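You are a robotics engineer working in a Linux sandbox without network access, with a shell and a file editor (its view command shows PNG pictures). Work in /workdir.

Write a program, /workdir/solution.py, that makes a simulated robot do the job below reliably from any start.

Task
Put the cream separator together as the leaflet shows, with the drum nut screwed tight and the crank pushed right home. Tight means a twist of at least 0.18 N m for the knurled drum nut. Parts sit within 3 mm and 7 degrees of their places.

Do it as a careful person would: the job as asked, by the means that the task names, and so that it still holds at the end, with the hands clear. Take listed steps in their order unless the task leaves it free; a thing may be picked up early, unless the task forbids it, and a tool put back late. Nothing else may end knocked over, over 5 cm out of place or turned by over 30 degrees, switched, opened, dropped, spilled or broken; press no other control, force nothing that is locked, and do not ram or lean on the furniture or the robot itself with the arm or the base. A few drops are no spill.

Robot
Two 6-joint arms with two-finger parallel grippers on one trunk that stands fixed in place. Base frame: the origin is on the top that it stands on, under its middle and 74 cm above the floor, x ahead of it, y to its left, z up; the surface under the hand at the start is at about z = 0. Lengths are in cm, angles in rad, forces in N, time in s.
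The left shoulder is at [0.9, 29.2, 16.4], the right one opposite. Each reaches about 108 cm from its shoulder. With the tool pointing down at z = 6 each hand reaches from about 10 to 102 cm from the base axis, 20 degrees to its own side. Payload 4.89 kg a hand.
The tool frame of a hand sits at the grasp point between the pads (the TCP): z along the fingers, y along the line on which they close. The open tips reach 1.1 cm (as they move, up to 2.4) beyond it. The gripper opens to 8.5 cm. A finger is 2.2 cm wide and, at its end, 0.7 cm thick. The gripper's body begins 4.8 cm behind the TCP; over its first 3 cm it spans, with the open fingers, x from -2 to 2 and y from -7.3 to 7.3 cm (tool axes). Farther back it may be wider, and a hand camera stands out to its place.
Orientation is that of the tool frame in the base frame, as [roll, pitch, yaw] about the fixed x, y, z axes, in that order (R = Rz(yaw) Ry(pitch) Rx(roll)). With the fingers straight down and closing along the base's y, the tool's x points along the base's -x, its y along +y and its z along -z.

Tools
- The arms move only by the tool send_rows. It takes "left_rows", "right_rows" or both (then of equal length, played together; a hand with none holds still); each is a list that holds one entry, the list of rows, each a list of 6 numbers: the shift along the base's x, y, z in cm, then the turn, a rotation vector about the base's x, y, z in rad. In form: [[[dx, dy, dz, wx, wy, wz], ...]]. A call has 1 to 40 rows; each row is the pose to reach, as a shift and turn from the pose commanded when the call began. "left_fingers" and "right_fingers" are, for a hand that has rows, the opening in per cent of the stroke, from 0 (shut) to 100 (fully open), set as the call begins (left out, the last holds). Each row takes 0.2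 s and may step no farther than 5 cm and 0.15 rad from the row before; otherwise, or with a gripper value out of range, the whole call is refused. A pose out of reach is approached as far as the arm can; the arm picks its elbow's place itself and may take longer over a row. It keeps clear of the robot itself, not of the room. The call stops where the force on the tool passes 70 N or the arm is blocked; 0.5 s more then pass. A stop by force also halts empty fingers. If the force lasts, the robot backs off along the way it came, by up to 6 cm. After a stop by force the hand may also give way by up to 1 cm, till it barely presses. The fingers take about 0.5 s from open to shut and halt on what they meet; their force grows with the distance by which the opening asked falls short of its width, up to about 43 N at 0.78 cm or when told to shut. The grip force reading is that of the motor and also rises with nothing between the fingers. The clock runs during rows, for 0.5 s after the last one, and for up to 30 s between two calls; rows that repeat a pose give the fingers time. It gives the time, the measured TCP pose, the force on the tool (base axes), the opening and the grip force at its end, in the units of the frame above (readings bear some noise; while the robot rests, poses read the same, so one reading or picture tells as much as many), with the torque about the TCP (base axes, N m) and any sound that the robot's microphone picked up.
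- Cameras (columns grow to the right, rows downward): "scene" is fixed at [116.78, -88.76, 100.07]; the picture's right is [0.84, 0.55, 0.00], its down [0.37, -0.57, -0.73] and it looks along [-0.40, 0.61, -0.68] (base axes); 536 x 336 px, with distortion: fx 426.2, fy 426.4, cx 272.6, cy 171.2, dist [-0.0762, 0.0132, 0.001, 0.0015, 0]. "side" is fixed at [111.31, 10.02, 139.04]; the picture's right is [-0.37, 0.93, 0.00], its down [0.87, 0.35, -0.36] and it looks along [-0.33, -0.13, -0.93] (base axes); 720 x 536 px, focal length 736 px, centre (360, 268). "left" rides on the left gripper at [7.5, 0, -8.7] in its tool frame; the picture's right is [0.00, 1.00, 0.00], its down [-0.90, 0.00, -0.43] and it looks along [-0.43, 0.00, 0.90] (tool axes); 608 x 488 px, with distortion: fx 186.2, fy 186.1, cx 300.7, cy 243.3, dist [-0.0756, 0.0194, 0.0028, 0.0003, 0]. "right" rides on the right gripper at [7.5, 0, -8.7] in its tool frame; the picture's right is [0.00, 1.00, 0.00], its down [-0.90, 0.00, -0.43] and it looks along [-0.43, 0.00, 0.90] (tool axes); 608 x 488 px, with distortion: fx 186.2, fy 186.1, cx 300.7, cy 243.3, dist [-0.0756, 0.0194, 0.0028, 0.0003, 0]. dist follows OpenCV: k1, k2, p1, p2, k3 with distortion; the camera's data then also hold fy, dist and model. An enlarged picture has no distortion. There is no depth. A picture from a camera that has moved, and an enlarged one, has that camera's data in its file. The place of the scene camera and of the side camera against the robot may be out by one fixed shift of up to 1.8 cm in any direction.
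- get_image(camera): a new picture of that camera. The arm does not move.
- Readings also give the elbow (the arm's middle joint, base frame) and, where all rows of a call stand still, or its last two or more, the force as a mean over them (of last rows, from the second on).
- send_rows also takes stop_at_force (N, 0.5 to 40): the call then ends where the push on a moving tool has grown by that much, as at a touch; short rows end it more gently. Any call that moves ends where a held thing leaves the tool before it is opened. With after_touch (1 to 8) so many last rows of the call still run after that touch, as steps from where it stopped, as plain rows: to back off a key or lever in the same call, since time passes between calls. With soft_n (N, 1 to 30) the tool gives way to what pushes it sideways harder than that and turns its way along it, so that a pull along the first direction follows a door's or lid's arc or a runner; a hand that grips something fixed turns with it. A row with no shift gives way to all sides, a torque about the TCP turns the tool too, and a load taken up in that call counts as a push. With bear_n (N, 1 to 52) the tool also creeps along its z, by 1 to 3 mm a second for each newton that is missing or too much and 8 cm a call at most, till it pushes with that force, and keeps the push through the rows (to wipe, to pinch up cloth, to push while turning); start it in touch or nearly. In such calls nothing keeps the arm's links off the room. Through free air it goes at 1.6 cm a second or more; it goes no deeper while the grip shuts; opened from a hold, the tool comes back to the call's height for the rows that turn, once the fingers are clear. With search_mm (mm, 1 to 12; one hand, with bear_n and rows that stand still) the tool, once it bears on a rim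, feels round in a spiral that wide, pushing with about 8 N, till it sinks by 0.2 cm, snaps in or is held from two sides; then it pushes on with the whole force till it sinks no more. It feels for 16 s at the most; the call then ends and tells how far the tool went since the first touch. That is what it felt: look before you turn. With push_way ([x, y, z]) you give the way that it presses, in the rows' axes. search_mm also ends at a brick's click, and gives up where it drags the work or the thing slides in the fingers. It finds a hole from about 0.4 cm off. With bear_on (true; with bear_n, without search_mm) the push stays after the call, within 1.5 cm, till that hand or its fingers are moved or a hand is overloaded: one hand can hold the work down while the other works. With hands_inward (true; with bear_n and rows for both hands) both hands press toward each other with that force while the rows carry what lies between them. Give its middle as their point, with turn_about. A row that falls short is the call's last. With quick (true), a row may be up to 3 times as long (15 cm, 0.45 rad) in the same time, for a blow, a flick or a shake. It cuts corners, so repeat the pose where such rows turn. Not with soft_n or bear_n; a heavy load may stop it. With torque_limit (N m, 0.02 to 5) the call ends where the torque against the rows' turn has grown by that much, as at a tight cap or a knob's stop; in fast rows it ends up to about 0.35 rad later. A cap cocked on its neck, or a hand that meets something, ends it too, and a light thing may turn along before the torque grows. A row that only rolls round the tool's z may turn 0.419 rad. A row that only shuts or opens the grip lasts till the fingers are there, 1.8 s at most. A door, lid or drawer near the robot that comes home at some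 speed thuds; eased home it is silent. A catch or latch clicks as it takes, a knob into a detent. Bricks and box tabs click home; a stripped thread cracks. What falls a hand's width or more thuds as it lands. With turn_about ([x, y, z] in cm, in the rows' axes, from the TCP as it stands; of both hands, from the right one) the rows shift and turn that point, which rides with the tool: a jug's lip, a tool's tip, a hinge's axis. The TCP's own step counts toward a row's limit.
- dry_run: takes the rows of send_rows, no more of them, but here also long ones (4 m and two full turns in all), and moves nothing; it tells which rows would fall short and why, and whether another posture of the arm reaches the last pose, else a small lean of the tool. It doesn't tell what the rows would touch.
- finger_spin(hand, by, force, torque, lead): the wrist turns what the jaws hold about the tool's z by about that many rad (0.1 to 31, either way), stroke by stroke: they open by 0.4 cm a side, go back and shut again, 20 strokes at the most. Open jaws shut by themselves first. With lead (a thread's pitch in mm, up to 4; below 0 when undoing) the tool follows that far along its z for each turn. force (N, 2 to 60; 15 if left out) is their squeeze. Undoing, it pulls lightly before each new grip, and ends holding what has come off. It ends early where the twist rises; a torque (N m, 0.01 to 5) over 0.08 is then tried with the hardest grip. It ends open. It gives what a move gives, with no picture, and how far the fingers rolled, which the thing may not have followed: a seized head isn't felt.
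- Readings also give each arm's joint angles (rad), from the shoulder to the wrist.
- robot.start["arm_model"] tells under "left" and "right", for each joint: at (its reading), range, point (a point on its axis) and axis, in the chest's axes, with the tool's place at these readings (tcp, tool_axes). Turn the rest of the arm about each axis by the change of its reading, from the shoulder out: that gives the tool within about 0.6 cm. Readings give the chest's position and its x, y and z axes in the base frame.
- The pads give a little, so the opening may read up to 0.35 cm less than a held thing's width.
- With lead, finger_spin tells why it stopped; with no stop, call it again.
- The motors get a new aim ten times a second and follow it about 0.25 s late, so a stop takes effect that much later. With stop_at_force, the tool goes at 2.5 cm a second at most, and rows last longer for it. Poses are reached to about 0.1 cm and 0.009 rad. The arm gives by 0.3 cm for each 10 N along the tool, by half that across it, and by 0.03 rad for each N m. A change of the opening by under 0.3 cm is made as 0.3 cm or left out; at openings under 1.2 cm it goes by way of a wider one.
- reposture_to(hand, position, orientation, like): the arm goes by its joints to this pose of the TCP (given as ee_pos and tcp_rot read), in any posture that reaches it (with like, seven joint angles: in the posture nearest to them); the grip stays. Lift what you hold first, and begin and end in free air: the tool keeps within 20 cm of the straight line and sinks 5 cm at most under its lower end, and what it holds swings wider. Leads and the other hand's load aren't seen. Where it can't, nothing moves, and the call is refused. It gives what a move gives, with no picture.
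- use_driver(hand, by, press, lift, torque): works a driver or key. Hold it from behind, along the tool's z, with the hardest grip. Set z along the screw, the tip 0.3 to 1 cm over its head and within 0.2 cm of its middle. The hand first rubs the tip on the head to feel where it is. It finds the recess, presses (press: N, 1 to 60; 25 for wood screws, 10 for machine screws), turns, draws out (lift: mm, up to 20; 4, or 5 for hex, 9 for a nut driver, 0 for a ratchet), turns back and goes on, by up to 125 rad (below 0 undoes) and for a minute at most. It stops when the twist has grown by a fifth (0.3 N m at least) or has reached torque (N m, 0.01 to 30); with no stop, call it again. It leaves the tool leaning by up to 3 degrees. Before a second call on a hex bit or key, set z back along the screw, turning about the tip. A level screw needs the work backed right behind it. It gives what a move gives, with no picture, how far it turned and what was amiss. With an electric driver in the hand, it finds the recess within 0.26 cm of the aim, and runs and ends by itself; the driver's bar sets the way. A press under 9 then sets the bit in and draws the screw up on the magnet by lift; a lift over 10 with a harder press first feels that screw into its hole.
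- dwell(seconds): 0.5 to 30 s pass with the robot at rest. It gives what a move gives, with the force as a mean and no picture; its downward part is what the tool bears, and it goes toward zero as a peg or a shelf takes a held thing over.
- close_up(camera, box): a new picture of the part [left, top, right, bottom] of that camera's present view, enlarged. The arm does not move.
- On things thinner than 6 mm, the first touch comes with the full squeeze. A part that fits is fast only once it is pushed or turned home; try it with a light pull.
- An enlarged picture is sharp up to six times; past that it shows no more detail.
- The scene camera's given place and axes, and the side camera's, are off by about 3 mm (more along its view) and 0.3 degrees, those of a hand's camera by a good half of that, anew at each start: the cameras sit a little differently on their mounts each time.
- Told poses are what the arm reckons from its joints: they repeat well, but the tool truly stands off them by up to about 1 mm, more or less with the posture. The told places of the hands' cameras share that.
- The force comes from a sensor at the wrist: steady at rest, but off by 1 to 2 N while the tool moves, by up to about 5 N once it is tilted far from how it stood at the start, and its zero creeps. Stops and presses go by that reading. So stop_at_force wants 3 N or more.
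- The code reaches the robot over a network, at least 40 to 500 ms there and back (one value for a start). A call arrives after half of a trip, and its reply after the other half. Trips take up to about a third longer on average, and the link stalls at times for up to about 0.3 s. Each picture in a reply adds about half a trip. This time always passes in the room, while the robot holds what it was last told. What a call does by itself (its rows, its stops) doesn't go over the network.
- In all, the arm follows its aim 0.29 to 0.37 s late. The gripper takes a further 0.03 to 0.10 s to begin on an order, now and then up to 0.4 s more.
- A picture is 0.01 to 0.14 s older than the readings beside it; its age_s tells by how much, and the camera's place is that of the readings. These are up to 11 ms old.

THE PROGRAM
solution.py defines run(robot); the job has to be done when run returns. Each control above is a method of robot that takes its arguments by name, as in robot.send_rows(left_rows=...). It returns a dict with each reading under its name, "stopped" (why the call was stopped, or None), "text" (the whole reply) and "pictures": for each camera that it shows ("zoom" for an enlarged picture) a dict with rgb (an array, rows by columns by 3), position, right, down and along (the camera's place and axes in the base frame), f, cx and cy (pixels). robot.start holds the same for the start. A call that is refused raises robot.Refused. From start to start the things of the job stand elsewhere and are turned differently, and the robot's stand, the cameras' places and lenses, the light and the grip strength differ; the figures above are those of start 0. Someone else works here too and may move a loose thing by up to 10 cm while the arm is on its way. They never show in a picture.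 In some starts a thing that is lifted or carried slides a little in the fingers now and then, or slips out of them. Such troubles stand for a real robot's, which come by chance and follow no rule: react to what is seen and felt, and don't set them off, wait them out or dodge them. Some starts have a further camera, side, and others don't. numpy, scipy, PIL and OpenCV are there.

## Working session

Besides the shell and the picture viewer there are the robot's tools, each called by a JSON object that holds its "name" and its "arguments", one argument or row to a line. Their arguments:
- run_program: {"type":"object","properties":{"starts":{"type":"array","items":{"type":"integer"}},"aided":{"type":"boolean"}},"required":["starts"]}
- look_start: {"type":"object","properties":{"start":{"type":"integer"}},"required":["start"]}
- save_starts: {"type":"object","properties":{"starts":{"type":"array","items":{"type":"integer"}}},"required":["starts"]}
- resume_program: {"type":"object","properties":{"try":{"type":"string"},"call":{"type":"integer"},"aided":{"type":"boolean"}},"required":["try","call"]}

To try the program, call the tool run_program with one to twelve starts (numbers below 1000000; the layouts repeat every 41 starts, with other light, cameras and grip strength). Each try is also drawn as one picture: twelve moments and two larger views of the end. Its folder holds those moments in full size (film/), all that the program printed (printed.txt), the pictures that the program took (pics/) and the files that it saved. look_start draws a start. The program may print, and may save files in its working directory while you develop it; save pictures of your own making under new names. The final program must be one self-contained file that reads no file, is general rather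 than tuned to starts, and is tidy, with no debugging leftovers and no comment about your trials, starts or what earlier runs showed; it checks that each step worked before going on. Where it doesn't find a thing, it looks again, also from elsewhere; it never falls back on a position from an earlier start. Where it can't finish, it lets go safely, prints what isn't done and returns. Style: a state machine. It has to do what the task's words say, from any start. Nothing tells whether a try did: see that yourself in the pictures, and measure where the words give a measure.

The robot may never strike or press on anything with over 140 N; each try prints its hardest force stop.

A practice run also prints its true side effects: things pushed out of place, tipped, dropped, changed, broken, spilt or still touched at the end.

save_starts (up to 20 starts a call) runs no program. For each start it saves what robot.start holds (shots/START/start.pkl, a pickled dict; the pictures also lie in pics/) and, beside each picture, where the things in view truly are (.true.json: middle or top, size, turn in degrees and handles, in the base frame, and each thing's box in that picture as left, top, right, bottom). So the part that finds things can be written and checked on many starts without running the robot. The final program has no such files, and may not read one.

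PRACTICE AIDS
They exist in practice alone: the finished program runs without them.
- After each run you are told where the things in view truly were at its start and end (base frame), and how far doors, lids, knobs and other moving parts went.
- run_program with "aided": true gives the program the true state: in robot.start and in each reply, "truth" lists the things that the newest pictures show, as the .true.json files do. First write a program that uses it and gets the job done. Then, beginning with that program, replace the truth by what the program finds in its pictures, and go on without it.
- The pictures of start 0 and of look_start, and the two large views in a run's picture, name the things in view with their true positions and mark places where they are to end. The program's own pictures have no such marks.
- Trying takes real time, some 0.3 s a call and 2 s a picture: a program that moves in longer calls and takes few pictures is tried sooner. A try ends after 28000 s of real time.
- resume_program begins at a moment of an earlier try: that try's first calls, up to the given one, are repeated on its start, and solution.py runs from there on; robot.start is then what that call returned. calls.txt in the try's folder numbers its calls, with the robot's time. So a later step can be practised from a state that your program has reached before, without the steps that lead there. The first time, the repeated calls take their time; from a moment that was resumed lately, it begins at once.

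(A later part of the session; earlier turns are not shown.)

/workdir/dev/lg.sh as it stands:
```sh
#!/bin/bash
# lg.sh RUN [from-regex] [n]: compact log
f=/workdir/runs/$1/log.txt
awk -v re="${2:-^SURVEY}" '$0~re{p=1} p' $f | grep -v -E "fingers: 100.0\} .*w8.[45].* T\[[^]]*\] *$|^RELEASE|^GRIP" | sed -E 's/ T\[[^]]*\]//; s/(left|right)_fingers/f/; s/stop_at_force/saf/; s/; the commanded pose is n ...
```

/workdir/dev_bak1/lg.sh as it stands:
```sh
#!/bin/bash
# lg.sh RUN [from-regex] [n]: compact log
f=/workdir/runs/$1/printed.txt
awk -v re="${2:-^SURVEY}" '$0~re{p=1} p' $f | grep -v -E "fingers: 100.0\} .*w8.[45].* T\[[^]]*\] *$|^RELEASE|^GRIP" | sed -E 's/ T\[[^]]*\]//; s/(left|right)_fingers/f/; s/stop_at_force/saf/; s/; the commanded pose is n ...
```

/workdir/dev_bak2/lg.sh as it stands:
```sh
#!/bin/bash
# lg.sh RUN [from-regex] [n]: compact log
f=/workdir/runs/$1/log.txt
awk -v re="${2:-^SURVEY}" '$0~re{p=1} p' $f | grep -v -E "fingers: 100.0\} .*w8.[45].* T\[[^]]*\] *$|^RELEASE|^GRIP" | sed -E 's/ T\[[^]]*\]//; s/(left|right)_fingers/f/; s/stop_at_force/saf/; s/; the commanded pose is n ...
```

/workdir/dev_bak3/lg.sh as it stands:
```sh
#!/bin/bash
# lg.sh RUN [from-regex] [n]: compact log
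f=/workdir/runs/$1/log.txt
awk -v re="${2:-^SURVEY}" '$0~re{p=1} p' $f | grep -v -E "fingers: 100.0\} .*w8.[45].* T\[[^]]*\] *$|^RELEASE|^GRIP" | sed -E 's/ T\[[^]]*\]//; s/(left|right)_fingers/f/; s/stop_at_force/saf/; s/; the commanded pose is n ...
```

View /tmp/a.png

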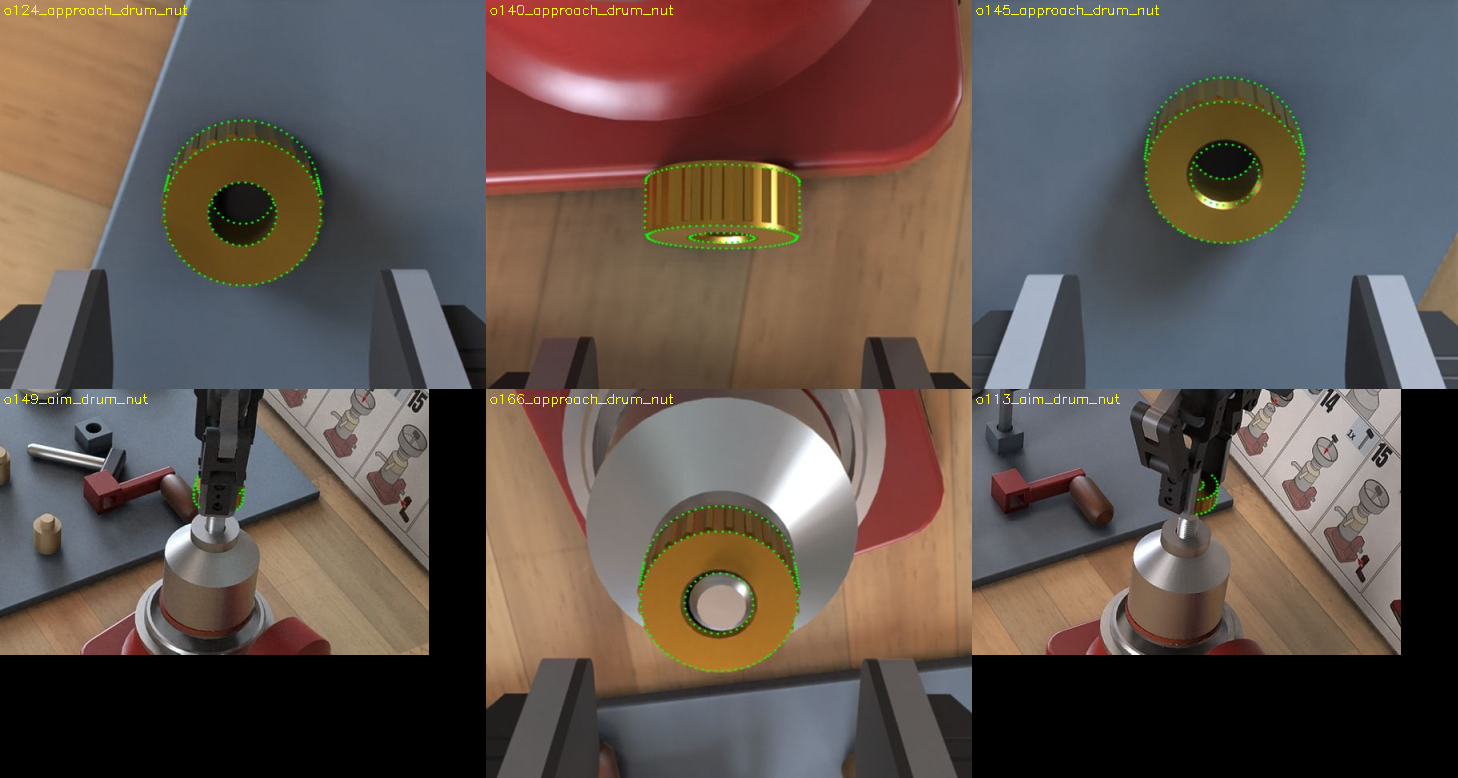

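```bash
cd /workdir/runs; grep -n -E "close_up" 037_start25/calls.txt | sed -n 1,3p; grep -n -B1 -A1 -E "^(370|371|372) " 037_start25/calls.txt | cut -c1-200; ls 037_start25/pics/*zoom.png | awk 'NR>=128 && NR<=150' | xargs -n1 basename | tr '\n' ' '
```

```text
3:3 6.9 s close_up
5:5 12.5 s close_up
6:6 13.1 s close_up
369-369 968.2 s send_rows
370:370 968.7 s close_up
371:371 972.8 s send_rows
372:372 973.2 s close_up
373-373 977.0 s send_rows
346_zoom.png 347_zoom.png 351_zoom.png 352_zoom.png 354_zoom.png 360_zoom.png 361_zoom.png 362_zoom.png 368_zoom.png 369_zoom.png 371_zoom.png 373_zoom.png 383_zoom.png 386_zoom.png 388_zoom.png 389_zoom.png 391_zoom.png 393_zoom.png 395_zoom.png 397_zoom.png 399_zoom.png 401_zoom.png 403_zoom.png 
```

```bash
cd /workdir/dev; W=200 ./lg.sh 037_start0 "^CHOOSE float" 75 | grep -v "fit machine"
```

```text
CHOOSE float chamber left t=893 c326
 plan left cost 0.20 lean 1 [38.78,24.59,3.95] j [0.1,0.0,2.5,2.5,1.6,-0.6] cpu 0.1
APPROACH float chamber left t=893 c326
 c327  {f: 80.0} -> [38.85,24.51,9.1] w6.75 F[0.0,-0.2,1.1]  
 fit float chamber s0.67 n324 d[0.04,-0.12,0.11] -> [38.78,24.5,0.73] y-9 t0.2  #153
 fit float chamber s0.64 n324 d[0.0,-0.01,-0.03] -> [38.76,24.51,0.77] y-9 t0.0  #154
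 plan left cost 0.31 lean 0 [38.76,24.51,4.1] j [0.1,0.0,2.5,2.5,1.6,0.5] cpu 0.3
 c329  {f: 80.0} -> [38.77,24.59,6.75] w6.75 F[0.4,0.0,0.8]  
 c330  {saf: 4.0} -> [38.74,24.44,4.07] w6.75 F[0.2,-0.1,0.6]  
 c331  {f: 0.0} -> [38.73,24.43,4.08] w5.77 F[0.0,-0.5,0.9]  
CARRY float chamber left t=910 c332
 plan left cost 0.13 lean 0 [50.52,10.2,19.37] j [0.4,0.2,1.8,2.0,1.6,0.6] cpu 0.3
AIM float chamber left t=915 c333
 onlook 1 [-0.81,-0.28,-0.42] s0.50 n362 cpu0.2
 fit float chamber s0.61 n416 d[0.0,-0.06,0.04] -> [50.58,10.23,18.18] y-22 t0.6  #156
INSERT float chamber left t=915 c336
 c337  {saf: 4.0} -> [50.53,10.21,19.44] w5.77 F[0.3,0.1,1.5] load [50.57,10.25,16.16] y-22 t0.2 
 c338  {bear_n: 8.0} -> [50.54,10.21,19.43] w5.77 F[-0.6,0.8,6.3] load [50.58,10.24,16.15] y-22 t0.1 
 c339  {f: 80.0} -> [50.53,10.21,19.43] w6.83 F[0.4,0.0,1.2] load [50.57,10.25,16.15] y-22 t0.2 
CHECK float chamber left t=927 c340
 onlook 1 [-0.75,-0.38,-0.33] s0.50 n270 cpu0.2
 fit float chamber s0.57 n494 d[-0.0,-0.03,0.05] -> [50.56,10.26,16.13] y-86 t0.2  #157
 fit float chamber s0.57 n494 d[-0.01,-0.03,-0.44] -> [50.56,10.26,16.13] y-86 t0.2  #158
 fit float chamber s0.57 n494 d[-0.01,-0.03,-0.94] -> [50.56,10.26,16.14] y-86 t0.2  #159
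CHOOSE float left t=927 c342
 plan right cost 1.58 lean 1 [47.5,-27.54,4.57] j [0.0,0.1,2.3,2.4,1.6,0.8] cpu 0.7
APPROACH float right t=933 c343
 c344  {f: 21.18} -> [47.51,-27.6,8.83] w1.85 F[0.4,0.2,0.5]  
 fit float s0.54 n270 d[-0.01,-0.11,-0.18] -> [47.45,-27.61,0.8] y0 t0.2 err [-0.04,-0.02,0.0] t0 #162
 fit float s0.54 n270 d[-0.0,-0.0,-0.01] -> [47.45,-27.62,0.79] y0 t0.0 err [-0.04,-0.02,-0.01] t0 #163
 plan right cost 1.05 lean 0 [47.45,-27.62,4.38] j [0.0,0.1,2.3,2.4,1.6,-0.8] cpu 0.5
 c346  {f: 21.18} -> [47.52,-27.62,6.27] w1.85 F[0.3,-0.2,0.3]  
 c347  {saf: 4.0} -> [47.41,-27.63,4.42] w1.85 F[0.3,0.1,0.5]  
 c348  {f: 0.0} -> [47.4,-27.62,4.43] w1.15 F[0.5,-0.2,0.7]  
CARRY float right t=950 c349
 c350  {} -> [50.53,10.27,25.03] w0.00 F[0.5,-0.1,0.2] load [50.56,10.32,21.39] y26 t0.5 stopped in row 23 (right hand): the held thing left the tool
 c351  {f: 0.0} -> [50.54,10.26,25.01] w0.00 F[0.2,-0.1,0.5] load [50.57,10.31,21.38] y26 t0.5 
 c352  {f: 21.18} -> [50.54,10.26,25.02] w1.78 F[0.2,-0.0,0.5] load [50.57,10.31,21.39] y26 t0.5 
 LOST at [50.6,10.3,22.4] stand [50.6,10.3]
float: it has left the fingers
 plan right cost 1.37 lean 0 [50.52,10.27,20.71] j [0.7,0.5,1.3,1.8,1.6,-0.6] cpu 0.4
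INSPECT float right t=960 c353
 onlook 1 [-0.58,-0.6,-0.09] s0.46 n405 cpu0.3
 fit float s0.07 n770 d[0.09,-0.07,-0.15] -> [50.66,10.22,16.93] y-86 t0.8 err [0.97,-0.48,-0.27] t144 #164
 fit float s0.07 n788 d[0.11,-0.07,-0.59] -> [50.68,10.22,16.98] y-86 t0.5 err [0.98,-0.47,-0.22] t144 #165
 fit float s0.07 n796 d[0.11,-0.06,-1.04] -> [50.68,10.24,17.04] y-86 t0.7 err [0.98,-0.46,-0.16] t144 #166
 fit float s0.07 n739 d[0.1,-0.13,-0.5] -> [50.67,10.16,16.88] y-89 t2.7 err [0.98,-0.5,-0.32] t144 #169
 fit float s0.09 n961 d[0.0,0.0,0.0] -> [50.67,10.16,16.88] y-89 t2.7 err [0.98,-0.5,-0.32] t144 #170
 fit float s0.21 n833 d[-0.88,0.3,0.16] -> [49.69,10.6,18.14] y-92 t31.0 err [0.43,-0.39,0.79] t144 #171
 fit float s0.22 n942 d[0.0,0.0,0.0] -> [49.69,10.6,18.14] y-92 t31.0 err [0.43,-0.39,0.79] t144 #172
 fit float s0.16 n948 d[-0.12,-0.15,0.74] -> [50.45,10.15,19.31] y-88 t12.2 err [0.66,-0.75,2.09] t144 #173
 fit float s0.16 n957 d[0.0,0.0,0.0] -> [50.45,10.15,19.31] y-88 t12.2 err [0.66,-0.75,2.09] t144 #174
 fit float s0.16 n955 d[-0.14,-0.23,0.21] -> [50.43,10.06,19.38] y-91 t10.3 err [0.6,-0.77,2.17] t144 #175
 fit float s0.16 n959 d[0.0,0.0,0.0] -> [50.43,10.06,19.38] y-91 t10.3 err [0.6,-0.77,2.17] t144 #176
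 fit float s0.14 n965 d[-0.06,-0.18,-0.31] -> [50.51,10.11,19.47] y-78 t7.5 err [0.7,-0.66,2.26] t144 #177
 fit float s0.15 n971 d[0.0,0.0,0.0] -> [50.51,10.11,19.47] y-78 t7.5 err [0.7,-0.66,2.26] t144 #178
float: it isn't in its place
HUNT float right t=973 c360
 locate L2 float cpu15: [49.96,10.47,18.94] y-107 t159.8 0.47 err [-0.0,-0.0,-0.2] t144; [49.85,10.65,18.57] y-125 t127.4 0.38 err [-0.5,0.4,-0.2] t144; [49.69,10.64,18.03] y59 t25.3 0.33 err [0.3,-0.
 fit float s0.26 n484 d[0.01,-0.0,0.11] -> [49.97,10.47,19.05] y-106 t160.8 err [-0.02,-0.09,-0.09] t144 #179
 fit float s0.25 n564 d[0.0,0.0,0.0] -> [49.97,10.47,19.05] y-106 t160.8 err [-0.02,-0.09,-0.09] t144 #180
 fit float s0.35 n497 d[0.26,-0.35,0.44] -> [50.1,10.3,19.01] y-122 t147.8 err [-0.03,-0.1,-0.04] t144 #181
 fit float s0.34 n571 d[0.0,0.0,0.0] -> [50.1,10.3,19.01] y-122 t147.8 err [-0.03,-0.1,-0.04] t144 #182
CHOOSE float right t=1027 c378
 plan right cost 1.37 lean 0 [50.52,10.27,20.71] j [0.7,0.5,1.3,1.8,1.6,-0.6] cpu 2.2
DRAG float right t=1027 c378
 c379  {f: 0.0} -> [49.38,10.11,24.75] w0.00 F[0.5,0.0,0.0]  
 c380  {saf: 3.0} -> [49.3,10.08,22.41] w0.00 F[0.1,-0.3,1.3]  
 c381  {bear_n: 4.0,soft_n: 8.0} -> [47.32,6.63,21.42] w0.00 F[0.4,0.3,0.1]  
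float: there is no room to take it
```

```bash
cd /workdir/runs; python3 ../dev/ut.py /tmp/a.png 3 0.8 037_start0/o181_*.jpg 037_start0/o166_*.jpg 037_start25/pics/368_zoom.png 037_start25/pics/369_zoom.png 037_start25/pics/371_zoom.png 037_start25/pics/373_zoom.png; cd ../dev;  W=170 ./lg.sh 037_start0 "^DRAG float" 400 | grep -v "fit machine" | grep -E "^[A-Z]|locate|^float" | head -50
```

```text
DRAG float right t=1027 c378
float: there is no room to take it
HUNT float right t=1042 c382
 locate L3 float cpu16: [50.85,10.46,19.37] y-91 t171.8 0.46 err [0.3,0.0,0.2] t144; [50.36,10.42,18.19] y101 t35.9 0.39 err [0.5,0.0,0.8] t144; [50.74,10.51,18.36] y-0 t
CHOOSE float right t=1109 c406
SEARCH float right t=1109 c406
 locate L4 float cpu14: [67.04,-57.18,4.64] y91 t67.3 0.21 err [17.6,-67.7,-13.2] t144; [38.83,-30.55,1.18] y-2 t12.5 0.18 err [-11.4,-41.0,-16.0] t144; [45.53,-2.6,11.72
 locate L5 float cpu22: [51.11,10.7,18.99] y-77 t144.1 0.62 err [0.1,0.1,-0.0] t144; [51.05,10.68,19.62] y1 t166.4 0.50 err [0.8,-0.0,0.5] t144; [51.34,10.41,18.62] y-98 
CHOOSE float left t=1200 c439
DRAG float left t=1200 c439
float: there is no room to take it
HUNT float left t=1215 c443
 locate L6 float cpu18: [51.1,10.6,19.2] y-106 t165.3 0.50 err [0.5,0.2,0.0] t144; [50.6,10.62,19.9] y-78 t130.4 0.36 err [-0.5,-0.0,1.1] t144; [50.05,10.61,19.34] y106 t
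CHOOSE float left t=1285 c467
SEARCH float left t=1285 c467
 locate L7 float cpu20: [51.18,10.67,18.95] y-77 t143.7 0.65 err [0.2,0.1,-0.1] t144; [50.6,10.57,18.14] y102 t36.6 0.50 err [0.8,0.2,0.7] t144; [51.04,10.71,19.57] y60 t
CHOOSE float left t=1330 c483
DRAG float left t=1330 c483
float: there is no room to take it
HUNT float left t=1346 c487
 locate L8 float cpu15: [51.16,10.62,19.48] y75 t176.9 0.49 err [0.6,0.1,0.3] t144; [50.41,10.77,20.24] y-79 t160.1 0.36 err [-0.5,0.1,1.1] t144; [50.97,10.71,18.28] y60 
CHOOSE float left t=1412 c511
SEARCH float left t=1412 c511
 locate L9 float cpu19: [51.04,10.84,19.82] y59 t157.3 0.54 err [0.7,0.1,0.7] t144; [51.27,10.64,18.95] y-61 t160.4 0.42 err [0.4,0.1,-0.2] t144; [51.19,10.61,19.02] y178
 locate L10 float cpu11: [70.77,1.45,4.85] y-90 t113.0 0.23 err [19.3,-9.1,-13.7] t144; [71.82,2.05,2.37] y-90 t112.6 0.22 err [20.3,-8.5,-16.2] t144; [72.0,-2.23,2.11] y
float: not found
INSPECT float right t=1545 c568
float: it isn't in its place
HUNT float right t=1559 c575
 locate L11 float cpu16: [50.95,10.47,19.22] y-1 t173.2 0.47 err [0.3,0.0,0.0] t144; [50.5,10.55,19.66] y115 t152.2 0.39 err [0.4,0.1,0.6] t144; [50.54,10.33,19.87] y-81 
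CHOOSE float right t=1627 c599
SEARCH float right t=1627 c599
 locate L12 float cpu15: [71.73,1.13,2.93] y-88 t111.2 0.24 err [20.2,-9.4,-15.6] t144; [72.1,-8.87,2.05] y-90 t109.6 0.23 err [20.6,-19.4,-16.5] t144; [51.75,-1.04,7.67]
 locate L13 float cpu25: [51.25,10.66,19.1] y-93 t158.3 0.47 err [0.3,0.2,-0.0] t144; [50.82,10.67,19.06] y108 t150.5 0.46 err [0.7,0.4,-0.0] t144; [50.85,10.69,18.18] y8
float: not found
INSPECT float left t=1773 c656
float: it isn't in its place
HUNT float left t=1785 c663
 locate L14 float cpu16: [51.18,10.64,19.49] y60 t177.1 0.50 err [0.6,0.2,0.3] t144; [50.84,10.64,18.27] y102 t32.4 0.39 err [0.8,0.2,0.9] t144; [57.63,10.73,2.12] y-85 t
CHOOSE float left t=1840 c681
DRAG float left t=1840 c681
float: there is no room to take it
HUNT float left t=1873 c685
 locate L15 float cpu15: [50.17,9.99,19.14] y117 t174.7 0.62 err [0.2,0.1,0.0] t180; [50.14,9.93,18.31] y62 t3.8 0.43 err [0.1,0.1,1.2] t180; [61.17,-0.05,1.8] y-90 t98.0
CHOOSE float left t=1915 c697
DRAG float left t=1915 c697
float: there is no room to take it
HUNT float left t=1933 c701
 locate L16 float cpu15: [49.91,10.0,19.48] y-105 t175.7 0.53 err [-0.2,-0.0,0.3] t145; [49.88,9.98,18.43] y-0 t2.1 0.38 err [-0.2,-0.0,1.2] t145; [50.85,10.08,19.51] y-6
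CHOOSE float left t=1999 c725
```

View /tmp/a.png

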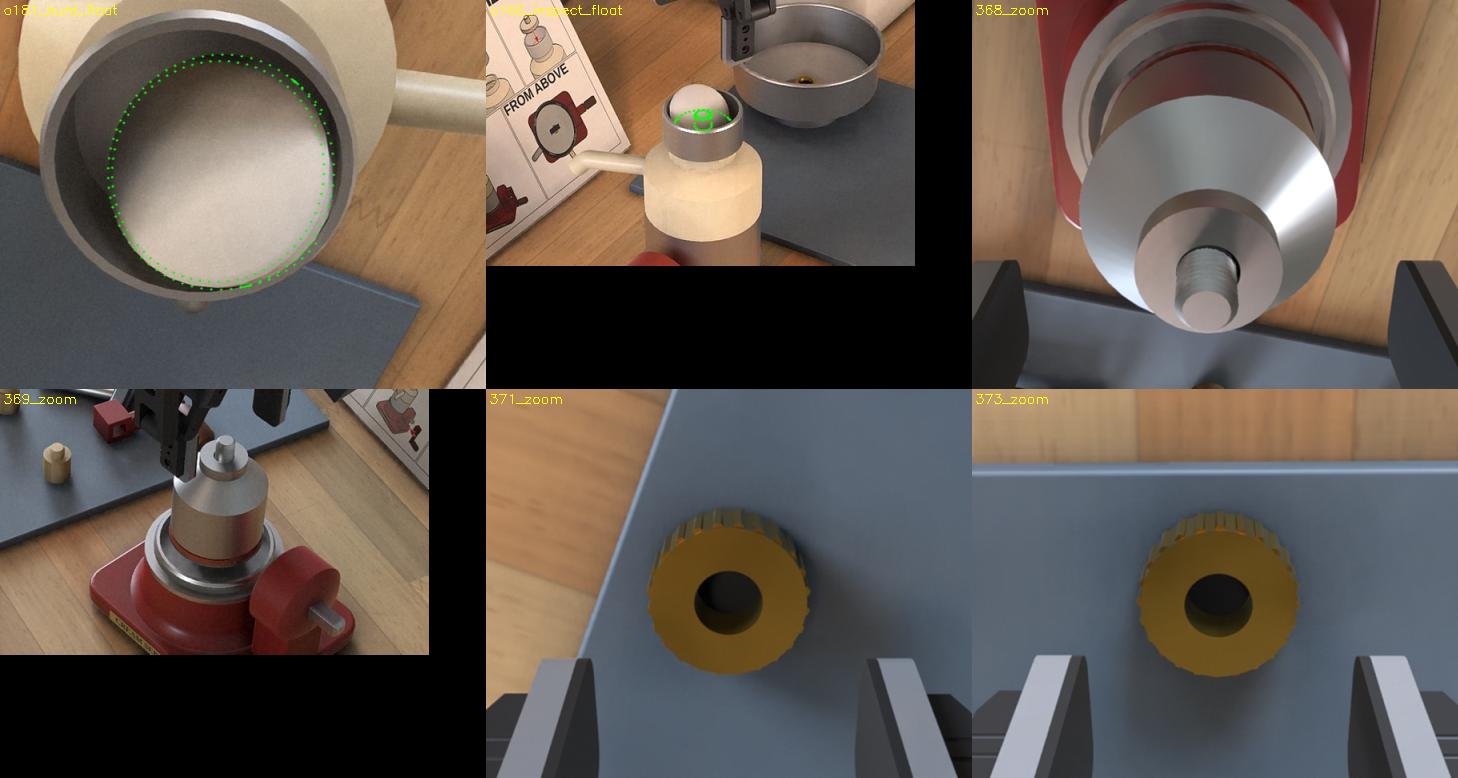

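```bash
cd /workdir/dev; W=175 ./lg.sh 037_start21 "^CHOOSE seal" 400 | grep -v "fit machine" | grep -v -E "^ c[0-9]+  \{f: (100.0|15.29)\}" | head -120
```

```text
CHOOSE seal right t=296 c110
 plan right cost 4.10 lean 45 [43.82,-41.75,4.91] j [-0.4,0.4,1.9,1.5,1.5,0.1] cpu 2.6
APPROACH seal right t=296 c110
 fit seal s0.81 n97 d[0.04,-0.03,0.02] -> [44.47,-38.87,1.64] y0 t1.0 err [-0.13,-0.07,-0.06] t0 #25
 fit seal s0.78 n106 d[0.01,0.0,-0.0] -> [44.48,-38.88,1.7] y0 t0.0 err [-0.12,-0.08,-0.0] t0 #26
 plan right cost 3.80 lean 45 [43.87,-41.78,4.99] j [-0.4,0.4,1.9,1.5,1.5,0.1] cpu 2.1
TIP seal right t=304 c112
 c113  {f: 0.0} -> [46.22,-35.87,5.49] w0.00 F[-0.2,0.2,-0.2]  
 c114  {saf: 4.0} -> [46.23,-35.89,4.64] w0.00 F[-0.3,0.3,0.0]  
 c115  {saf: 4.0} -> [46.22,-35.85,4.42] w0.00 F[0.4,0.8,0.5]  
APPROACH seal right t=318 c116
 fit seal s0.74 n124 d[-0.15,-0.2,0.03] -> [44.43,-38.91,1.73] y60 t1.5 err [-0.17,-0.11,0.03] t0 #27
 fit seal s0.76 n110 d[0.0,0.0,-0.01] -> [44.43,-38.91,1.69] y60 t0.0 err [-0.17,-0.11,-0.01] t0 #28
 plan right cost 3.80 lean 45 [43.82,-41.81,4.98] j [-0.4,0.4,1.9,1.5,1.5,0.1] cpu 2.3
TIP seal right t=321 c118
 c119  {f: 0.0} -> [46.17,-35.95,5.55] w0.00 F[-0.4,-0.4,-0.2]  
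 c120  {saf: 4.0} -> [46.14,-35.91,4.55] w0.00 F[-0.4,0.0,0.1]  
 c121  {saf: 4.0} -> [46.3,-35.66,4.16] w0.00 F[0.8,0.9,0.3]  
APPROACH seal right t=336 c122
 fit seal s0.76 n123 d[-0.12,-0.18,0.03] -> [44.41,-38.91,1.73] y61 t1.4 err [-0.08,-0.01,0.03] t0 #29
 fit seal s0.77 n108 d[0.0,0.0,-0.01] -> [44.41,-38.9,1.69] y61 t0.0 err [-0.09,-0.0,-0.01] t0 #30
 plan right cost 3.82 lean 45 [43.81,-41.81,4.98] j [-0.4,0.4,1.9,1.5,1.5,0.1] cpu 2.2
TIP seal right t=339 c124
 c125  {f: 0.0} -> [46.17,-35.95,5.51] w0.00 F[-0.4,0.2,-0.2]  
 c126  {saf: 4.0} -> [46.13,-35.96,4.62] w0.00 F[-0.4,-0.2,-0.5]  
 c127  {saf: 4.0} -> [46.28,-35.66,4.13] w0.00 F[2.1,1.6,0.7]  
APPROACH seal right t=354 c128
 fit seal s0.77 n120 d[-0.1,-0.24,0.04] -> [44.41,-38.97,1.74] y60 t1.8 err [-0.09,-0.06,0.04] t0 #31
 fit seal s0.78 n110 d[0.0,0.0,-0.01] -> [44.41,-38.96,1.69] y60 t0.0 err [-0.09,-0.06,-0.01] t0 #32
 plan right cost 3.78 lean 45 [43.8,-41.87,4.98] j [-0.4,0.4,1.9,1.5,1.5,0.1] cpu 2.2
TIP seal right t=357 c130
 c131  {f: 0.0} -> [46.13,-35.95,5.46] w0.00 F[-0.1,-0.3,0.1]  
 c132  {saf: 4.0} -> [46.15,-36.05,4.63] w0.00 F[-0.2,-0.1,-0.3]  
 c133  {saf: 4.0} -> [46.21,-35.81,4.34] w0.00 F[0.0,-0.1,0.6]  
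APPROACH seal right t=372 c134
 fit seal s0.32 n69 d[0.3,-0.25,0.01] -> [44.82,-39.04,1.71] y60 t20.9 err [0.44,0.03,-0.0] t0 #33
 fit seal s0.36 n117 d[-0.19,0.3,-0.44] -> [44.62,-38.74,1.27] y60 t22.2 err [0.2,0.33,-0.44] t0 #34
 plan right cost 4.40 lean 45 [46.24,-40.99,4.88] j [-0.1,0.5,1.8,1.6,1.9,-0.3] cpu 2.6
 c140  {saf: 4.0} -> [46.19,-41.0,4.89] w1.27 F[-1.5,0.6,2.8]  
 c141  {f: 0.0} -> [46.19,-41.0,4.89] w0.00 F[-1.2,0.8,2.7]  
seal: the fingers missed it
CHOOSE seal right t=392 c143
 plan right cost 5.53 lean 45 [46.82,-40.48,4.88] j [-0.1,0.4,1.9,1.6,2.0,2.7] cpu 2.5
APPROACH seal right t=392 c143
 fit seal s0.22 n114 d[-0.05,0.18,-0.08] -> [44.58,-38.56,1.19] y60 t21.9 err [0.17,0.51,-0.52] t0 #35
seal: it isn't where it was
 plan right cost 5.53 lean 45 [46.82,-40.48,4.88] j [-0.1,0.4,1.9,1.6,2.0,2.7] cpu 0.2
HUNT seal right t=401 c146
 recheck distributor gone 0.02
 locate L3 seal cpu4: [44.36,-39.0,1.51] y0 t0.9 0.80 err [-0.0,-0.0,-0.2] t0
 fit seal s0.53 n483 d[-0.0,-0.03,0.06] -> [44.36,-39.03,1.57] y-3 t1.9 err [-0.05,-0.03,-0.13] t0 #36
 fit seal s0.59 n666 d[0.0,0.0,0.0] -> [44.36,-39.03,1.57] y-3 t1.9 err [-0.05,-0.03,-0.13] t0 #37
 locate L4 distributor cpu9: [49.77,-27.84,0.58] y2 t3.4 0.45 err [-0.0,-0.1,-0.2] t0; [52.87,-25.93,1.71] y-64 t46.6 0.32 err [1.5,0.8,0.2] t0; [49.96,-27.73,5.16] y-168 t157
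 fit distributor s0.60 n825 d[0.11,0.16,0.15] -> [49.88,-27.68,0.73] y3 t0.1 err [-0.01,-0.08,-0.07] t0 #38
 fit distributor s0.61 n952 d[0.0,0.0,0.0] -> [49.88,-27.68,0.73] y3 t0.1 err [-0.01,-0.08,-0.07] t0 #39
CHOOSE seal right t=455 c164
 plan right cost 4.34 lean 45 [47.18,-39.96,4.86] j [-0.7,0.2,2.3,1.9,1.0,-2.4] cpu 2.8
APPROACH seal right t=455 c164
 fit seal s0.35 n149 d[-0.07,0.07,0.04] -> [44.29,-38.96,1.61] y-3 t8.4 err [-0.12,0.07,-0.09] t0 #40
 fit seal s0.73 n184 d[-0.02,0.12,-0.03] -> [44.3,-38.99,1.67] y-4 t0.0 err [-0.1,0.01,-0.03] t0 #41
 plan right cost 4.03 lean 45 [41.48,-39.91,4.96] j [-0.8,0.1,2.4,1.9,1.0,-2.5] cpu 2.1
TIP seal right t=463 c166
 c167  {f: 0.0} -> [47.72,-38.99,5.47] w0.00 F[0.0,-0.5,-0.2]  
 c168  {saf: 4.0} -> [47.7,-38.98,4.66] w0.00 F[-0.2,-0.3,-0.5]  
 c169  {saf: 4.0} -> [47.91,-39.0,4.36] w0.00 F[1.6,1.3,2.0]  
APPROACH seal right t=477 c170
 fit seal s0.36 n165 d[-0.19,-0.01,-0.07] -> [44.32,-39.0,1.63] y0 t6.9 err [-0.07,0.02,-0.07] t0 #42
 fit seal s0.73 n182 d[0.0,0.05,-0.03] -> [44.29,-39.05,1.67] y1 t0.0 err [-0.11,-0.05,-0.03] t0 #43
 plan right cost 3.95 lean 45 [41.47,-39.97,4.96] j [-0.8,0.1,2.4,1.9,1.0,-2.5] cpu 2.3
TIP seal right t=480 c172
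 c173  {f: 0.0} -> [47.71,-39.04,5.45] w0.00 F[-0.2,0.0,0.0]  
 c174  {saf: 4.0} -> [47.69,-39.03,4.56] w0.00 F[0.3,-0.2,0.1]  
 c175  {saf: 4.0} -> [47.97,-39.1,4.3] w0.00 F[0.3,0.0,0.5]  
APPROACH seal right t=495 c176
 fit seal s0.36 n164 d[-0.16,0.04,-0.05] -> [44.33,-39.01,1.65] y1 t7.4 err [-0.05,0.01,-0.05] t0 #44
 fit seal s0.74 n182 d[0.0,0.05,-0.03] -> [44.31,-39.04,1.67] y1 t0.0 err [-0.09,-0.04,-0.03] t0 #45
 plan right cost 3.97 lean 45 [41.49,-39.97,4.96] j [-0.8,0.1,2.4,1.9,1.0,-2.5] cpu 2.2
TIP seal right t=498 c178
 c179  {f: 0.0} -> [47.74,-39.03,5.54] w0.00 F[-0.1,0.0,0.2]  
 c180  {saf: 4.0} -> [47.75,-38.99,4.52] w0.00 F[0.1,0.3,0.0]  
 c181  {saf: 4.0} -> [48.01,-39.1,4.27] w0.00 F[2.2,1.4,2.1]  
APPROACH seal right t=513 c182
 fit seal s0.33 n161 d[-0.23,0.04,-0.02] -> [44.28,-39.0,1.68] y1 t7.6 err [-0.0,0.03,-0.02] t0 #46
 fit seal s0.74 n182 d[-0.01,0.0,-0.03] -> [44.27,-39.03,1.67] y1 t0.0 err [-0.03,-0.03,-0.03] t0 #47
 plan right cost 3.99 lean 45 [41.45,-39.95,4.96] j [-0.8,0.1,2.4,1.9,1.0,-2.5] cpu 2.3
TIP seal right t=516 c184
 c185  {f: 0.0} -> [47.65,-39.04,5.53] w0.00 F[-0.3,-0.3,-0.1]  
 c186  {saf: 4.0} -> [47.65,-39.01,4.58] w0.00 F[-0.3,0.1,0.0]  
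 c187  {saf: 4.0} -> [47.93,-39.09,4.38] w0.00 F[0.9,0.9,1.7]  
APPROACH seal right t=530 c188
 fit seal s0.33 n156 d[-0.25,0.03,-0.06] -> [44.22,-39.0,1.64] y1 t7.3 err [-0.07,0.02,-0.06] t0 #48
 fit seal s0.70 n184 d[-0.0,0.05,-0.05] -> [44.2,-39.05,1.65] y1 t0.0 err [-0.1,-0.05,-0.05] t0 #49
 plan right cost 4.02 lean 45 [41.38,-39.97,4.94] j [-0.8,0.1,2.4,1.9,1.0,-2.5] cpu 2.2
TIP seal right t=534 c190
 c191  {f: 0.0} -> [47.63,-39.06,5.53] w0.00 F[-0.5,0.0,0.2]  
 c192  {saf: 4.0} -> [47.63,-39.07,4.57] w0.00 F[-0.3,0.0,0.0]  
 c193  {saf: 4.0} -> [47.82,-39.05,4.44] w0.00 F[-0.2,-0.1,0.8]  
APPROACH seal right t=548 c194
 fit seal s0.33 n160 d[-0.12,0.06,-0.06] -> [44.28,-38.99,1.64] y1 t7.0 err [-0.01,0.03,-0.06] t0 #50
 fit seal s0.70 n182 d[-0.0,0.05,-0.04] -> [44.25,-39.04,1.66] y1 t0.0 err [-0.05,-0.04,-0.04] t0 #51
 plan right cost 4.01 lean 45 [41.43,-39.97,4.95] j [-0.8,0.1,2.4,1.9,1.0,-2.5] cpu 2.4
TIP seal right t=551 c196
 c197  {f: 0.0} -> [47.6,-39.07,5.54] w0.00 F[0.0,-0.1,-0.4]  
 c198  {saf: 4.0} -> [47.68,-39.03,4.54] w0.00 F[0.0,0.0,-0.4]  
 c199  {saf: 4.0} -> [47.95,-39.08,4.35] w0.00 F[1.4,1.2,2.1]  
APPROACH seal right t=566 c200
 fit seal s0.35 n168 d[-0.21,0.01,0.01] -> [44.24,-39.03,1.71] y1 t7.3 err [-0.05,-0.01,0.01] t0 #52
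 fit seal s0.75 n183 d[-0.02,-0.03,-0.01] -> [44.23,-39.04,1.69] y1 t0.0 err [-0.07,-0.04,-0.01] t0 #53
 plan right cost 3.92 lean 45 [41.41,-39.96,4.98] j [-0.8,0.1,2.4,1.9,1.0,-2.5] cpu 2.4
TIP seal right t=569 c202
 c203  {f: 0.0} -> [47.62,-38.97,5.53] w0.00 F[0.0,0.0,-0.6]  
 c204  {saf: 4.0} -> [47.64,-39.07,4.57] w0.00 F[-0.2,0.3,-0.1]  
 c205  {saf: 4.0} -> [47.9,-39.03,4.41] w0.00 F[0.5,0.6,1.1]  
APPROACH seal right t=584 c206
 fit seal s0.36 n167 d[-0.18,0.02,-0.02] -> [44.25,-39.02,1.68] y1 t7.4 err [-0.04,0.0,-0.02] t0 #54
 fit seal s0.75 n183 d[-0.01,0.01,-0.02] -> [44.23,-39.04,1.68] y1 t0.0 err [-0.07,-0.04,-0.02] t0 #55
 plan right cost 3.95 lean 45 [41.41,-39.96,4.97] j [-0.8,0.1,2.4,1.9,1.0,-2.5] cpu 2.3
TIP seal right t=587 c208
 c209  {f: 0.0} -> [47.63,-39.09,5.51] w0.00 F[-0.2,-0.4,-0.3]  
 c210  {saf: 4.0} -> [47.61,-38.99,4.6] w0.00 F[-0.2,0.0,0.2]  
```

```bash
cd /workdir/runs; for r in 036_* 037_*; do [ -f $r/log.txt ] || continue; [ $r = 037_start21 ] && continue; echo "== $r"; awk '/^CHOOSE seal/{p=1} /^CARRY seal/{exit} p' $r/log.txt | grep -E "fit seal|stop_at_force|^seal" | sed -E 's/ T\[[^]]*\].*//; s/\{stop_at_force: 4.0\}//; s/, /,/g; s/^ +//; s/ d\[[^]]*\]//; s/ #[0-9]+//; s/fit seal //' | head -9 | cut -c1-90 | paste - - - ; done 2>/dev/null | head -70
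```

```text
== 036_start0
s0.83 n101 -> [39.59,-30.2,1.66] y-0 t1.4 err [0.18,-0.0,-0.04] t0	s0.81 n103 -> [39.59,-30.19,1.7] y-0 t0.0 err [0.19,0.01,-0.0] t0	c74   -> [42.49,-31.9,4.62] w0.00 F[0.1,0.1,0.9]
c75   -> [42.93,-32.13,3.87] w0.00 F[1.2,-1.6,2.6]	s0.38 n59 -> [39.79,-29.86,1.73] y-30 t23.9 err [0.56,0.29,0.01] t0	s0.41 n89 -> [39.78,-29.92,1.48] y-30 t23.0 err [0.54,0.24,-0.23] t0
c82   -> [38.09,-27.73,5.05] w1.29 F[-1.1,-0.3,2.7]	seal: the fingers missed it	s0.40 n148 -> [39.3,-30.34,1.53] y-31 t9.4 err [0.0,-0.18,-0.18] t0
== 036_start12
== 036_start13
== 036_start20
== 036_start21
== 036_start25
== 036_start28
== 036_start3
== 036_start31
== 036_start34
== 036_start38
== 036_start7
== 037_start0
s0.75 n109 -> [39.37,-30.2,1.69] y0 t0.7 err [-0.03,-0.0,-0.01] t0	s0.74 n104 -> [39.37,-30.21,1.69] y0 t0.0 err [-0.03,-0.01,-0.01] t0	c74   -> [41.12,-27.21,4.58] w0.00 F[-0.1,0.0,0.5]
c75   -> [41.26,-27.02,3.94] w0.00 F[0.1,-0.1,0.7]	s0.37 n84 -> [39.44,-30.2,1.72] y60 t21.6 err [-0.11,-0.14,0.01] t11	s0.59 n225 -> [39.55,-30.01,1.71] y60 t10.7 err [-0.03,0.02,0.01] t11
c82   -> [38.53,-32.75,4.76] w1.29 F[-2.2,0.2,-0.6]		
== 037_start12
s0.72 n113 -> [34.53,-25.16,1.77] y0 t0.9 err [0.12,0.04,0.07] t0	s0.72 n110 -> [34.52,-25.16,1.7] y0 t0.0 err [0.12,0.04,0.0] t0	c73   -> [36.43,-21.88,4.62] w0.00 F[-0.3,0.1,1.0]
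c74   -> [36.51,-21.78,4.42] w0.00 F[0.1,0.5,1.2]	s0.27 n53 -> [35.06,-25.22,1.69] y60 t16.1 err [0.68,0.03,-0.02] t0	s0.31 n95 -> [34.9,-24.95,1.37] y59 t22.7 err [0.48,0.33,-0.34] t0
seal: it isn't where it was	s0.34 n462 -> [34.51,-25.14,1.5] y2 t7.0 err [0.12,0.04,-0.2] t0	s0.32 n666 -> [34.51,-25.14,1.5] y2 t7.0 err [0.12,0.04,-0.2] t0
== 037_start13
s0.84 n105 -> [34.37,-25.26,1.7] y-0 t0.4 err [-0.03,-0.06,0.0] t0	s0.84 n107 -> [34.37,-25.26,1.7] y-0 t0.0 err [-0.03,-0.06,-0.0] t0	c75   -> [36.26,-22.0,4.63] w0.00 F[-0.6,-0.4,0.1]
c76   -> [36.47,-21.64,3.65] w0.00 F[0.2,-1.2,0.7]	s0.50 n61 -> [34.71,-25.28,1.67] y60 t21.5 err [0.03,-0.31,-0.04] t15	s0.70 n222 -> [34.56,-25.04,1.61] y60 t15.0 err [-0.1,-0.11,-0.1] t15
c83   -> [33.34,-27.65,4.9] w1.28 F[-1.5,-0.4,3.0]		
== 037_start20
s0.79 n109 -> [44.4,-25.26,1.7] y0 t0.6 err [0.0,-0.06,0.0] t0	s0.79 n104 -> [44.4,-25.26,1.7] y0 t0.0 err [0.0,-0.06,-0.0] t0	c115   -> [42.74,-22.33,4.59] w0.00 F[-0.2,-0.3,0.1]
c116   -> [42.51,-21.94,3.93] w0.00 F[-0.4,-0.4,0.4]	s0.41 n60 -> [44.21,-25.21,1.66] y119 t24.8 err [-0.04,-0.24,-0.06] t16	s0.76 n74 -> [44.14,-25.04,1.7] y120 t17.2 err [-0.1,-0.1,-0.01] t16
c121   -> [45.23,-27.65,5.05] w1.28 F[2.4,-1.9,1.9]		
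== 037_start25
s0.83 n100 -> [34.47,-25.24,1.71] y-0 t1.1 err [0.07,-0.04,0.01] t0	s0.81 n102 -> [34.47,-25.24,1.71] y-0 t0.0 err [0.07,-0.04,0.01] t0	c76   -> [32.84,-22.28,4.61] w0.00 F[0.0,-0.3,0.3]
c77   -> [32.58,-22.05,4.08] w0.00 F[0.0,1.2,0.9]	s0.25 n74 -> [34.42,-25.14,1.7] y120 t20.7 err [0.07,1.32,0.09] t16	s0.26 n167 -> [34.46,-25.4,1.52] y120 t21.0 err [0.1,1.02,-0.09] t16
seal: it isn't where it was	s0.67 n593 -> [34.38,-26.38,1.67] y-5 t16.2 err [0.07,-0.03,0.06] t16	s0.70 n667 -> [34.38,-26.38,1.67] y-5 t16.2 err [0.07,-0.03,0.06] t16
== 037_start28
s0.84 n99 -> [34.33,-30.2,1.63] y0 t1.5 err [-0.06,-0.0,-0.07] t0	s0.82 n107 -> [34.35,-30.2,1.69] y0 t0.0 err [-0.05,0.0,-0.01] t0	c90   -> [32.71,-33.14,4.64] w0.00 F[-0.2,-0.4,0.4]
c91   -> [32.43,-33.47,3.67] w0.00 F[-0.4,0.4,0.1]	s0.83 n98 -> [34.16,-30.42,1.67] y-120 t15.7 err [-0.08,0.04,-0.03] t16	s0.81 n203 -> [34.16,-30.41,1.67] y-120 t15.9 err [-0.08,0.05,-0.03] t16
c98   -> [36.69,-29.15,5.05] w1.27 F[0.5,0.0,-1.3]		
== 037_start3
s0.77 n108 -> [35.91,-30.1,1.79] y-0 t2.0 err [0.02,0.2,0.09] t0	s0.82 n98 -> [35.91,-30.11,1.7] y-0 t0.0 err [0.01,0.19,-0.0] t0	c74   -> [37.75,-26.77,4.53] w0.00 F[0.1,1.0,0.0]
c75   -> [38.02,-26.49,3.8] w0.00 F[-0.1,0.6,0.1]	s0.43 n60 -> [36.37,-30.22,1.7] y60 t19.8 err [0.19,-0.06,-0.01] t17	s0.69 n243 -> [36.18,-30.0,1.77] y59 t17.9 err [0.04,0.13,0.06] t17
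c82   -> [34.13,-31.95,5.15] w1.29 F[1.2,-0.4,-0.7]	seal: the fingers missed it	s0.25 n172 -> [36.37,-30.59,1.66] y58 t13.3 err [0.12,0.52,0.06] t16
== 037_start31
s0.40 n155 -> [44.46,-20.1,1.64] y-0 t6.7 err [0.05,0.08,-0.06] t0	s0.80 n182 -> [44.49,-20.04,1.65] y-0 t0.0 err [0.09,0.16,-0.05] t0	c99   -> [46.18,-23.0,4.6] w0.00 F[-0.7,-0.4,0.5]
c100   -> [46.34,-23.34,3.72] w0.00 F[-0.3,-0.1,0.0]	s0.83 n187 -> [44.62,-20.25,1.73] y-60 t16.7 err [0.06,0.11,-0.08] t17	s0.81 n343 -> [44.64,-20.23,1.75] y-60 t16.9 err [0.08,0.13,-0.06] t17
c107   -> [43.31,-17.74,5.14] w1.28 F[-1.9,-2.1,1.6]		
== 037_start7
s0.73 n112 -> [44.45,-25.07,1.8] y0 t1.2 err [0.05,0.12,0.1] t0	s0.74 n99 -> [44.45,-25.09,1.71] y0 t0.0 err [0.05,0.11,0.01] t0	c74   -> [46.19,-28.03,4.65] w0.00 F[-0.5,0.6,0.3]
c75   -> [46.28,-28.37,3.82] w0.00 F[-0.2,0.3,0.7]	s0.35 n68 -> [44.54,-25.07,1.71] y-60 t25.0 err [-0.02,0.35,-0.01] t16	s0.71 n182 -> [44.6,-25.29,1.65] y-60 t16.3 err [0.03,0.17,-0.06] t16
c82   -> [43.59,-22.6,4.99] w1.28 F[1.5,0.1,1.9]		
```

```bash
cd /workdir/runs; python3 ../dev/ut.py /tmp/a.png 3 0.8 037_start21/o026_*.jpg 037_start21/o033_*.jpg 037_start21/o043_*.jpg 037_start3/o02[5-9]_approach_seal*.jpg; ls 037_start3/o0*seal*
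```

```text
037_start3/o009_approach_seal.jpg
037_start3/o010_approach_seal.jpg
037_start3/o011_approach_seal.jpg
037_start3/o012_approach_seal.jpg
037_start3/o013_approach_seal.jpg
037_start3/o014_approach_seal.jpg
037_start3/o015_hunt_seal.jpg
037_start3/o016_hunt_seal.jpg
037_start3/o017_approach_seal.jpg
037_start3/o018_approach_seal.jpg
037_start3/o020_aim_seal.jpg
037_start3/o022_aim_seal.jpg
037_start3/o023_check_seal.jpg
037_start3/o024_check_seal.jpg
037_start3/o025_check_seal.jpg[ WARN:0@0.025] global loadsave.cpp:275 findDecoder imread_('037_start3/o02[5-9]_approach_seal*.jpg'): can't open/read file: check file path/integrity
Traceback (most recent call last):
  File "/workdir/runs/../dev/ut.py", line 19, in <module>
    i=cv2.imread(f); i=cv2.resize(i,None,fx=sc,fy=sc,interpolation=cv2.INTER_AREA if sc<1 else cv2.INTER_CUBIC)
                       ~~~~~~~~~~^^^^^^^^^^^^^^^^^^^^^^^^^^^^^^^^^^^^^^^^^^^^^^^^^^^^^^^^^^^^^^^^^^^^^^^^^^^^^^
cv2.error: OpenCV(4.12.0) /io/opencv/modules/imgproc/src/resize.cpp:4208: error: (-215:Assertion failed) !ssize.empty() in function 'resize'
```

View /tmp/a.png

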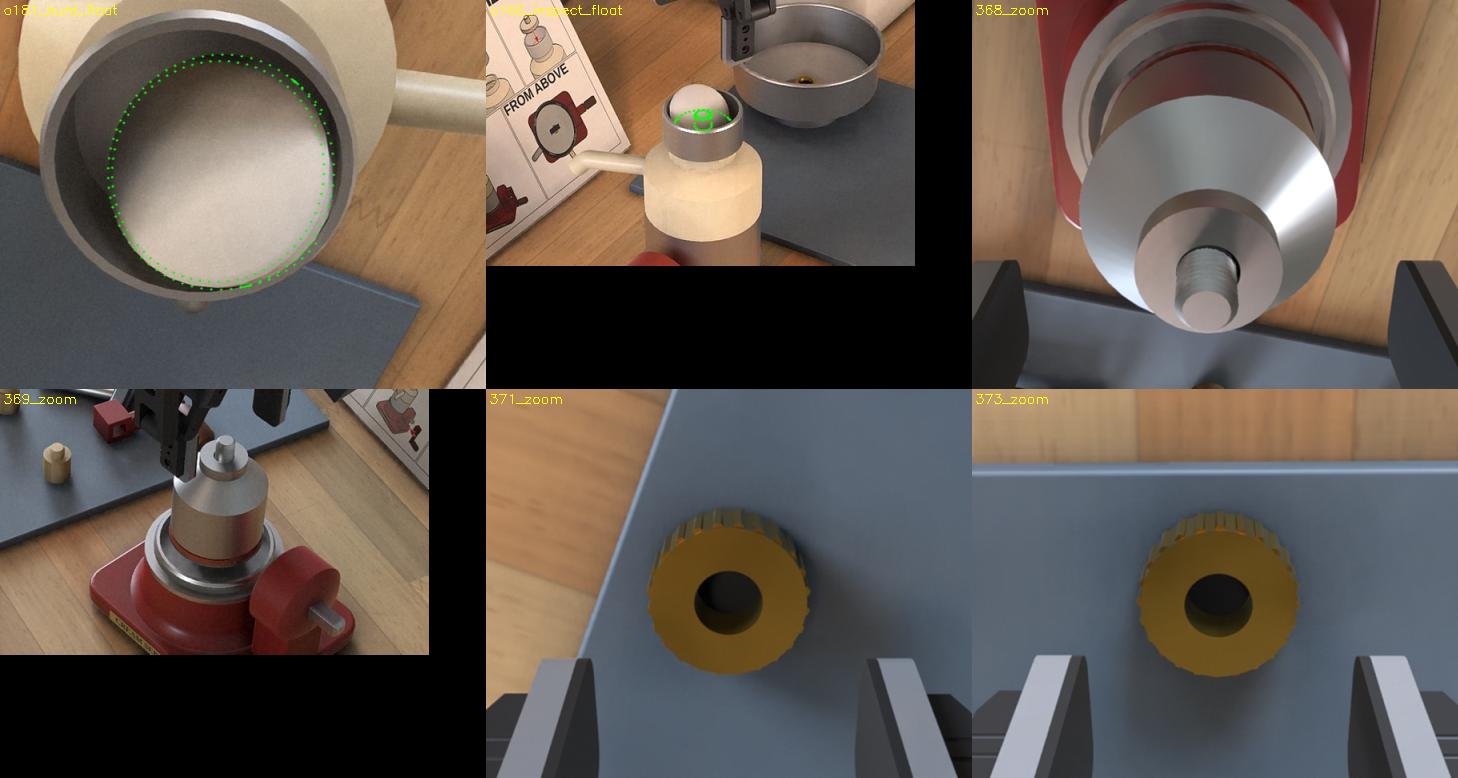

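```bash
cd /workdir/runs; python3 ../dev/ut.py /tmp/b.png 3 0.8 037_start21/o026_*.jpg 037_start21/o033_*.jpg 037_start21/o043_*.jpg 037_start3/o012_*.jpg 037_start31/o*approach_seal*.jpg; grep -n "^1[12][0-9] " 037_start21/calls.txt | head -3; grep -E "^    c(115|121|127|169|175) " 037_start21/log.txt | cut -c1-260; ls 037_start21/film 037_start21 | grep -v "^o[0-9]" | tr '\n' ' '
```

```text
110:110 296.6 s close_up
111:111 303.6 s send_rows
112:112 303.9 s close_up
    c115  {stop_at_force: 4.0} -> [46.22, -35.85, 4.42] w0.00 F[0.4, 0.8, 0.5] T[-0.08, 0.01, 0.01]  
    c121  {stop_at_force: 4.0} -> [46.3, -35.66, 4.16] w0.00 F[0.8, 0.9, 0.3] T[0.03, -0.1, 0.01]  
    c127  {stop_at_force: 4.0} -> [46.28, -35.66, 4.13] w0.00 F[2.1, 1.6, 0.7] T[0.07, -0.14, 0.01]  
    c169  {stop_at_force: 4.0} -> [47.91, -39.0, 4.36] w0.00 F[1.6, 1.3, 2.0] T[0.05, -0.04, -0.01]  
    c175  {stop_at_force: 4.0} -> [47.97, -39.1, 4.3] w0.00 F[0.3, 0.0, 0.5] T[0.0, -0.02, 0.0]  
037_start21: calls.txt film film.png found.pkl loc01.pkl loc02.pkl loc03.pkl loc04.pkl loc05.pkl log.txt pics printed.txt solution.py  037_start21/film: 00_0s.png 01_26s.png 02_56s.png 03_85s.png 04_162s.png 05_213s.png 06_272s.png 07_339s.png 08_422s.png 09_527s.png 10_667s.png 11_802s.png 
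```

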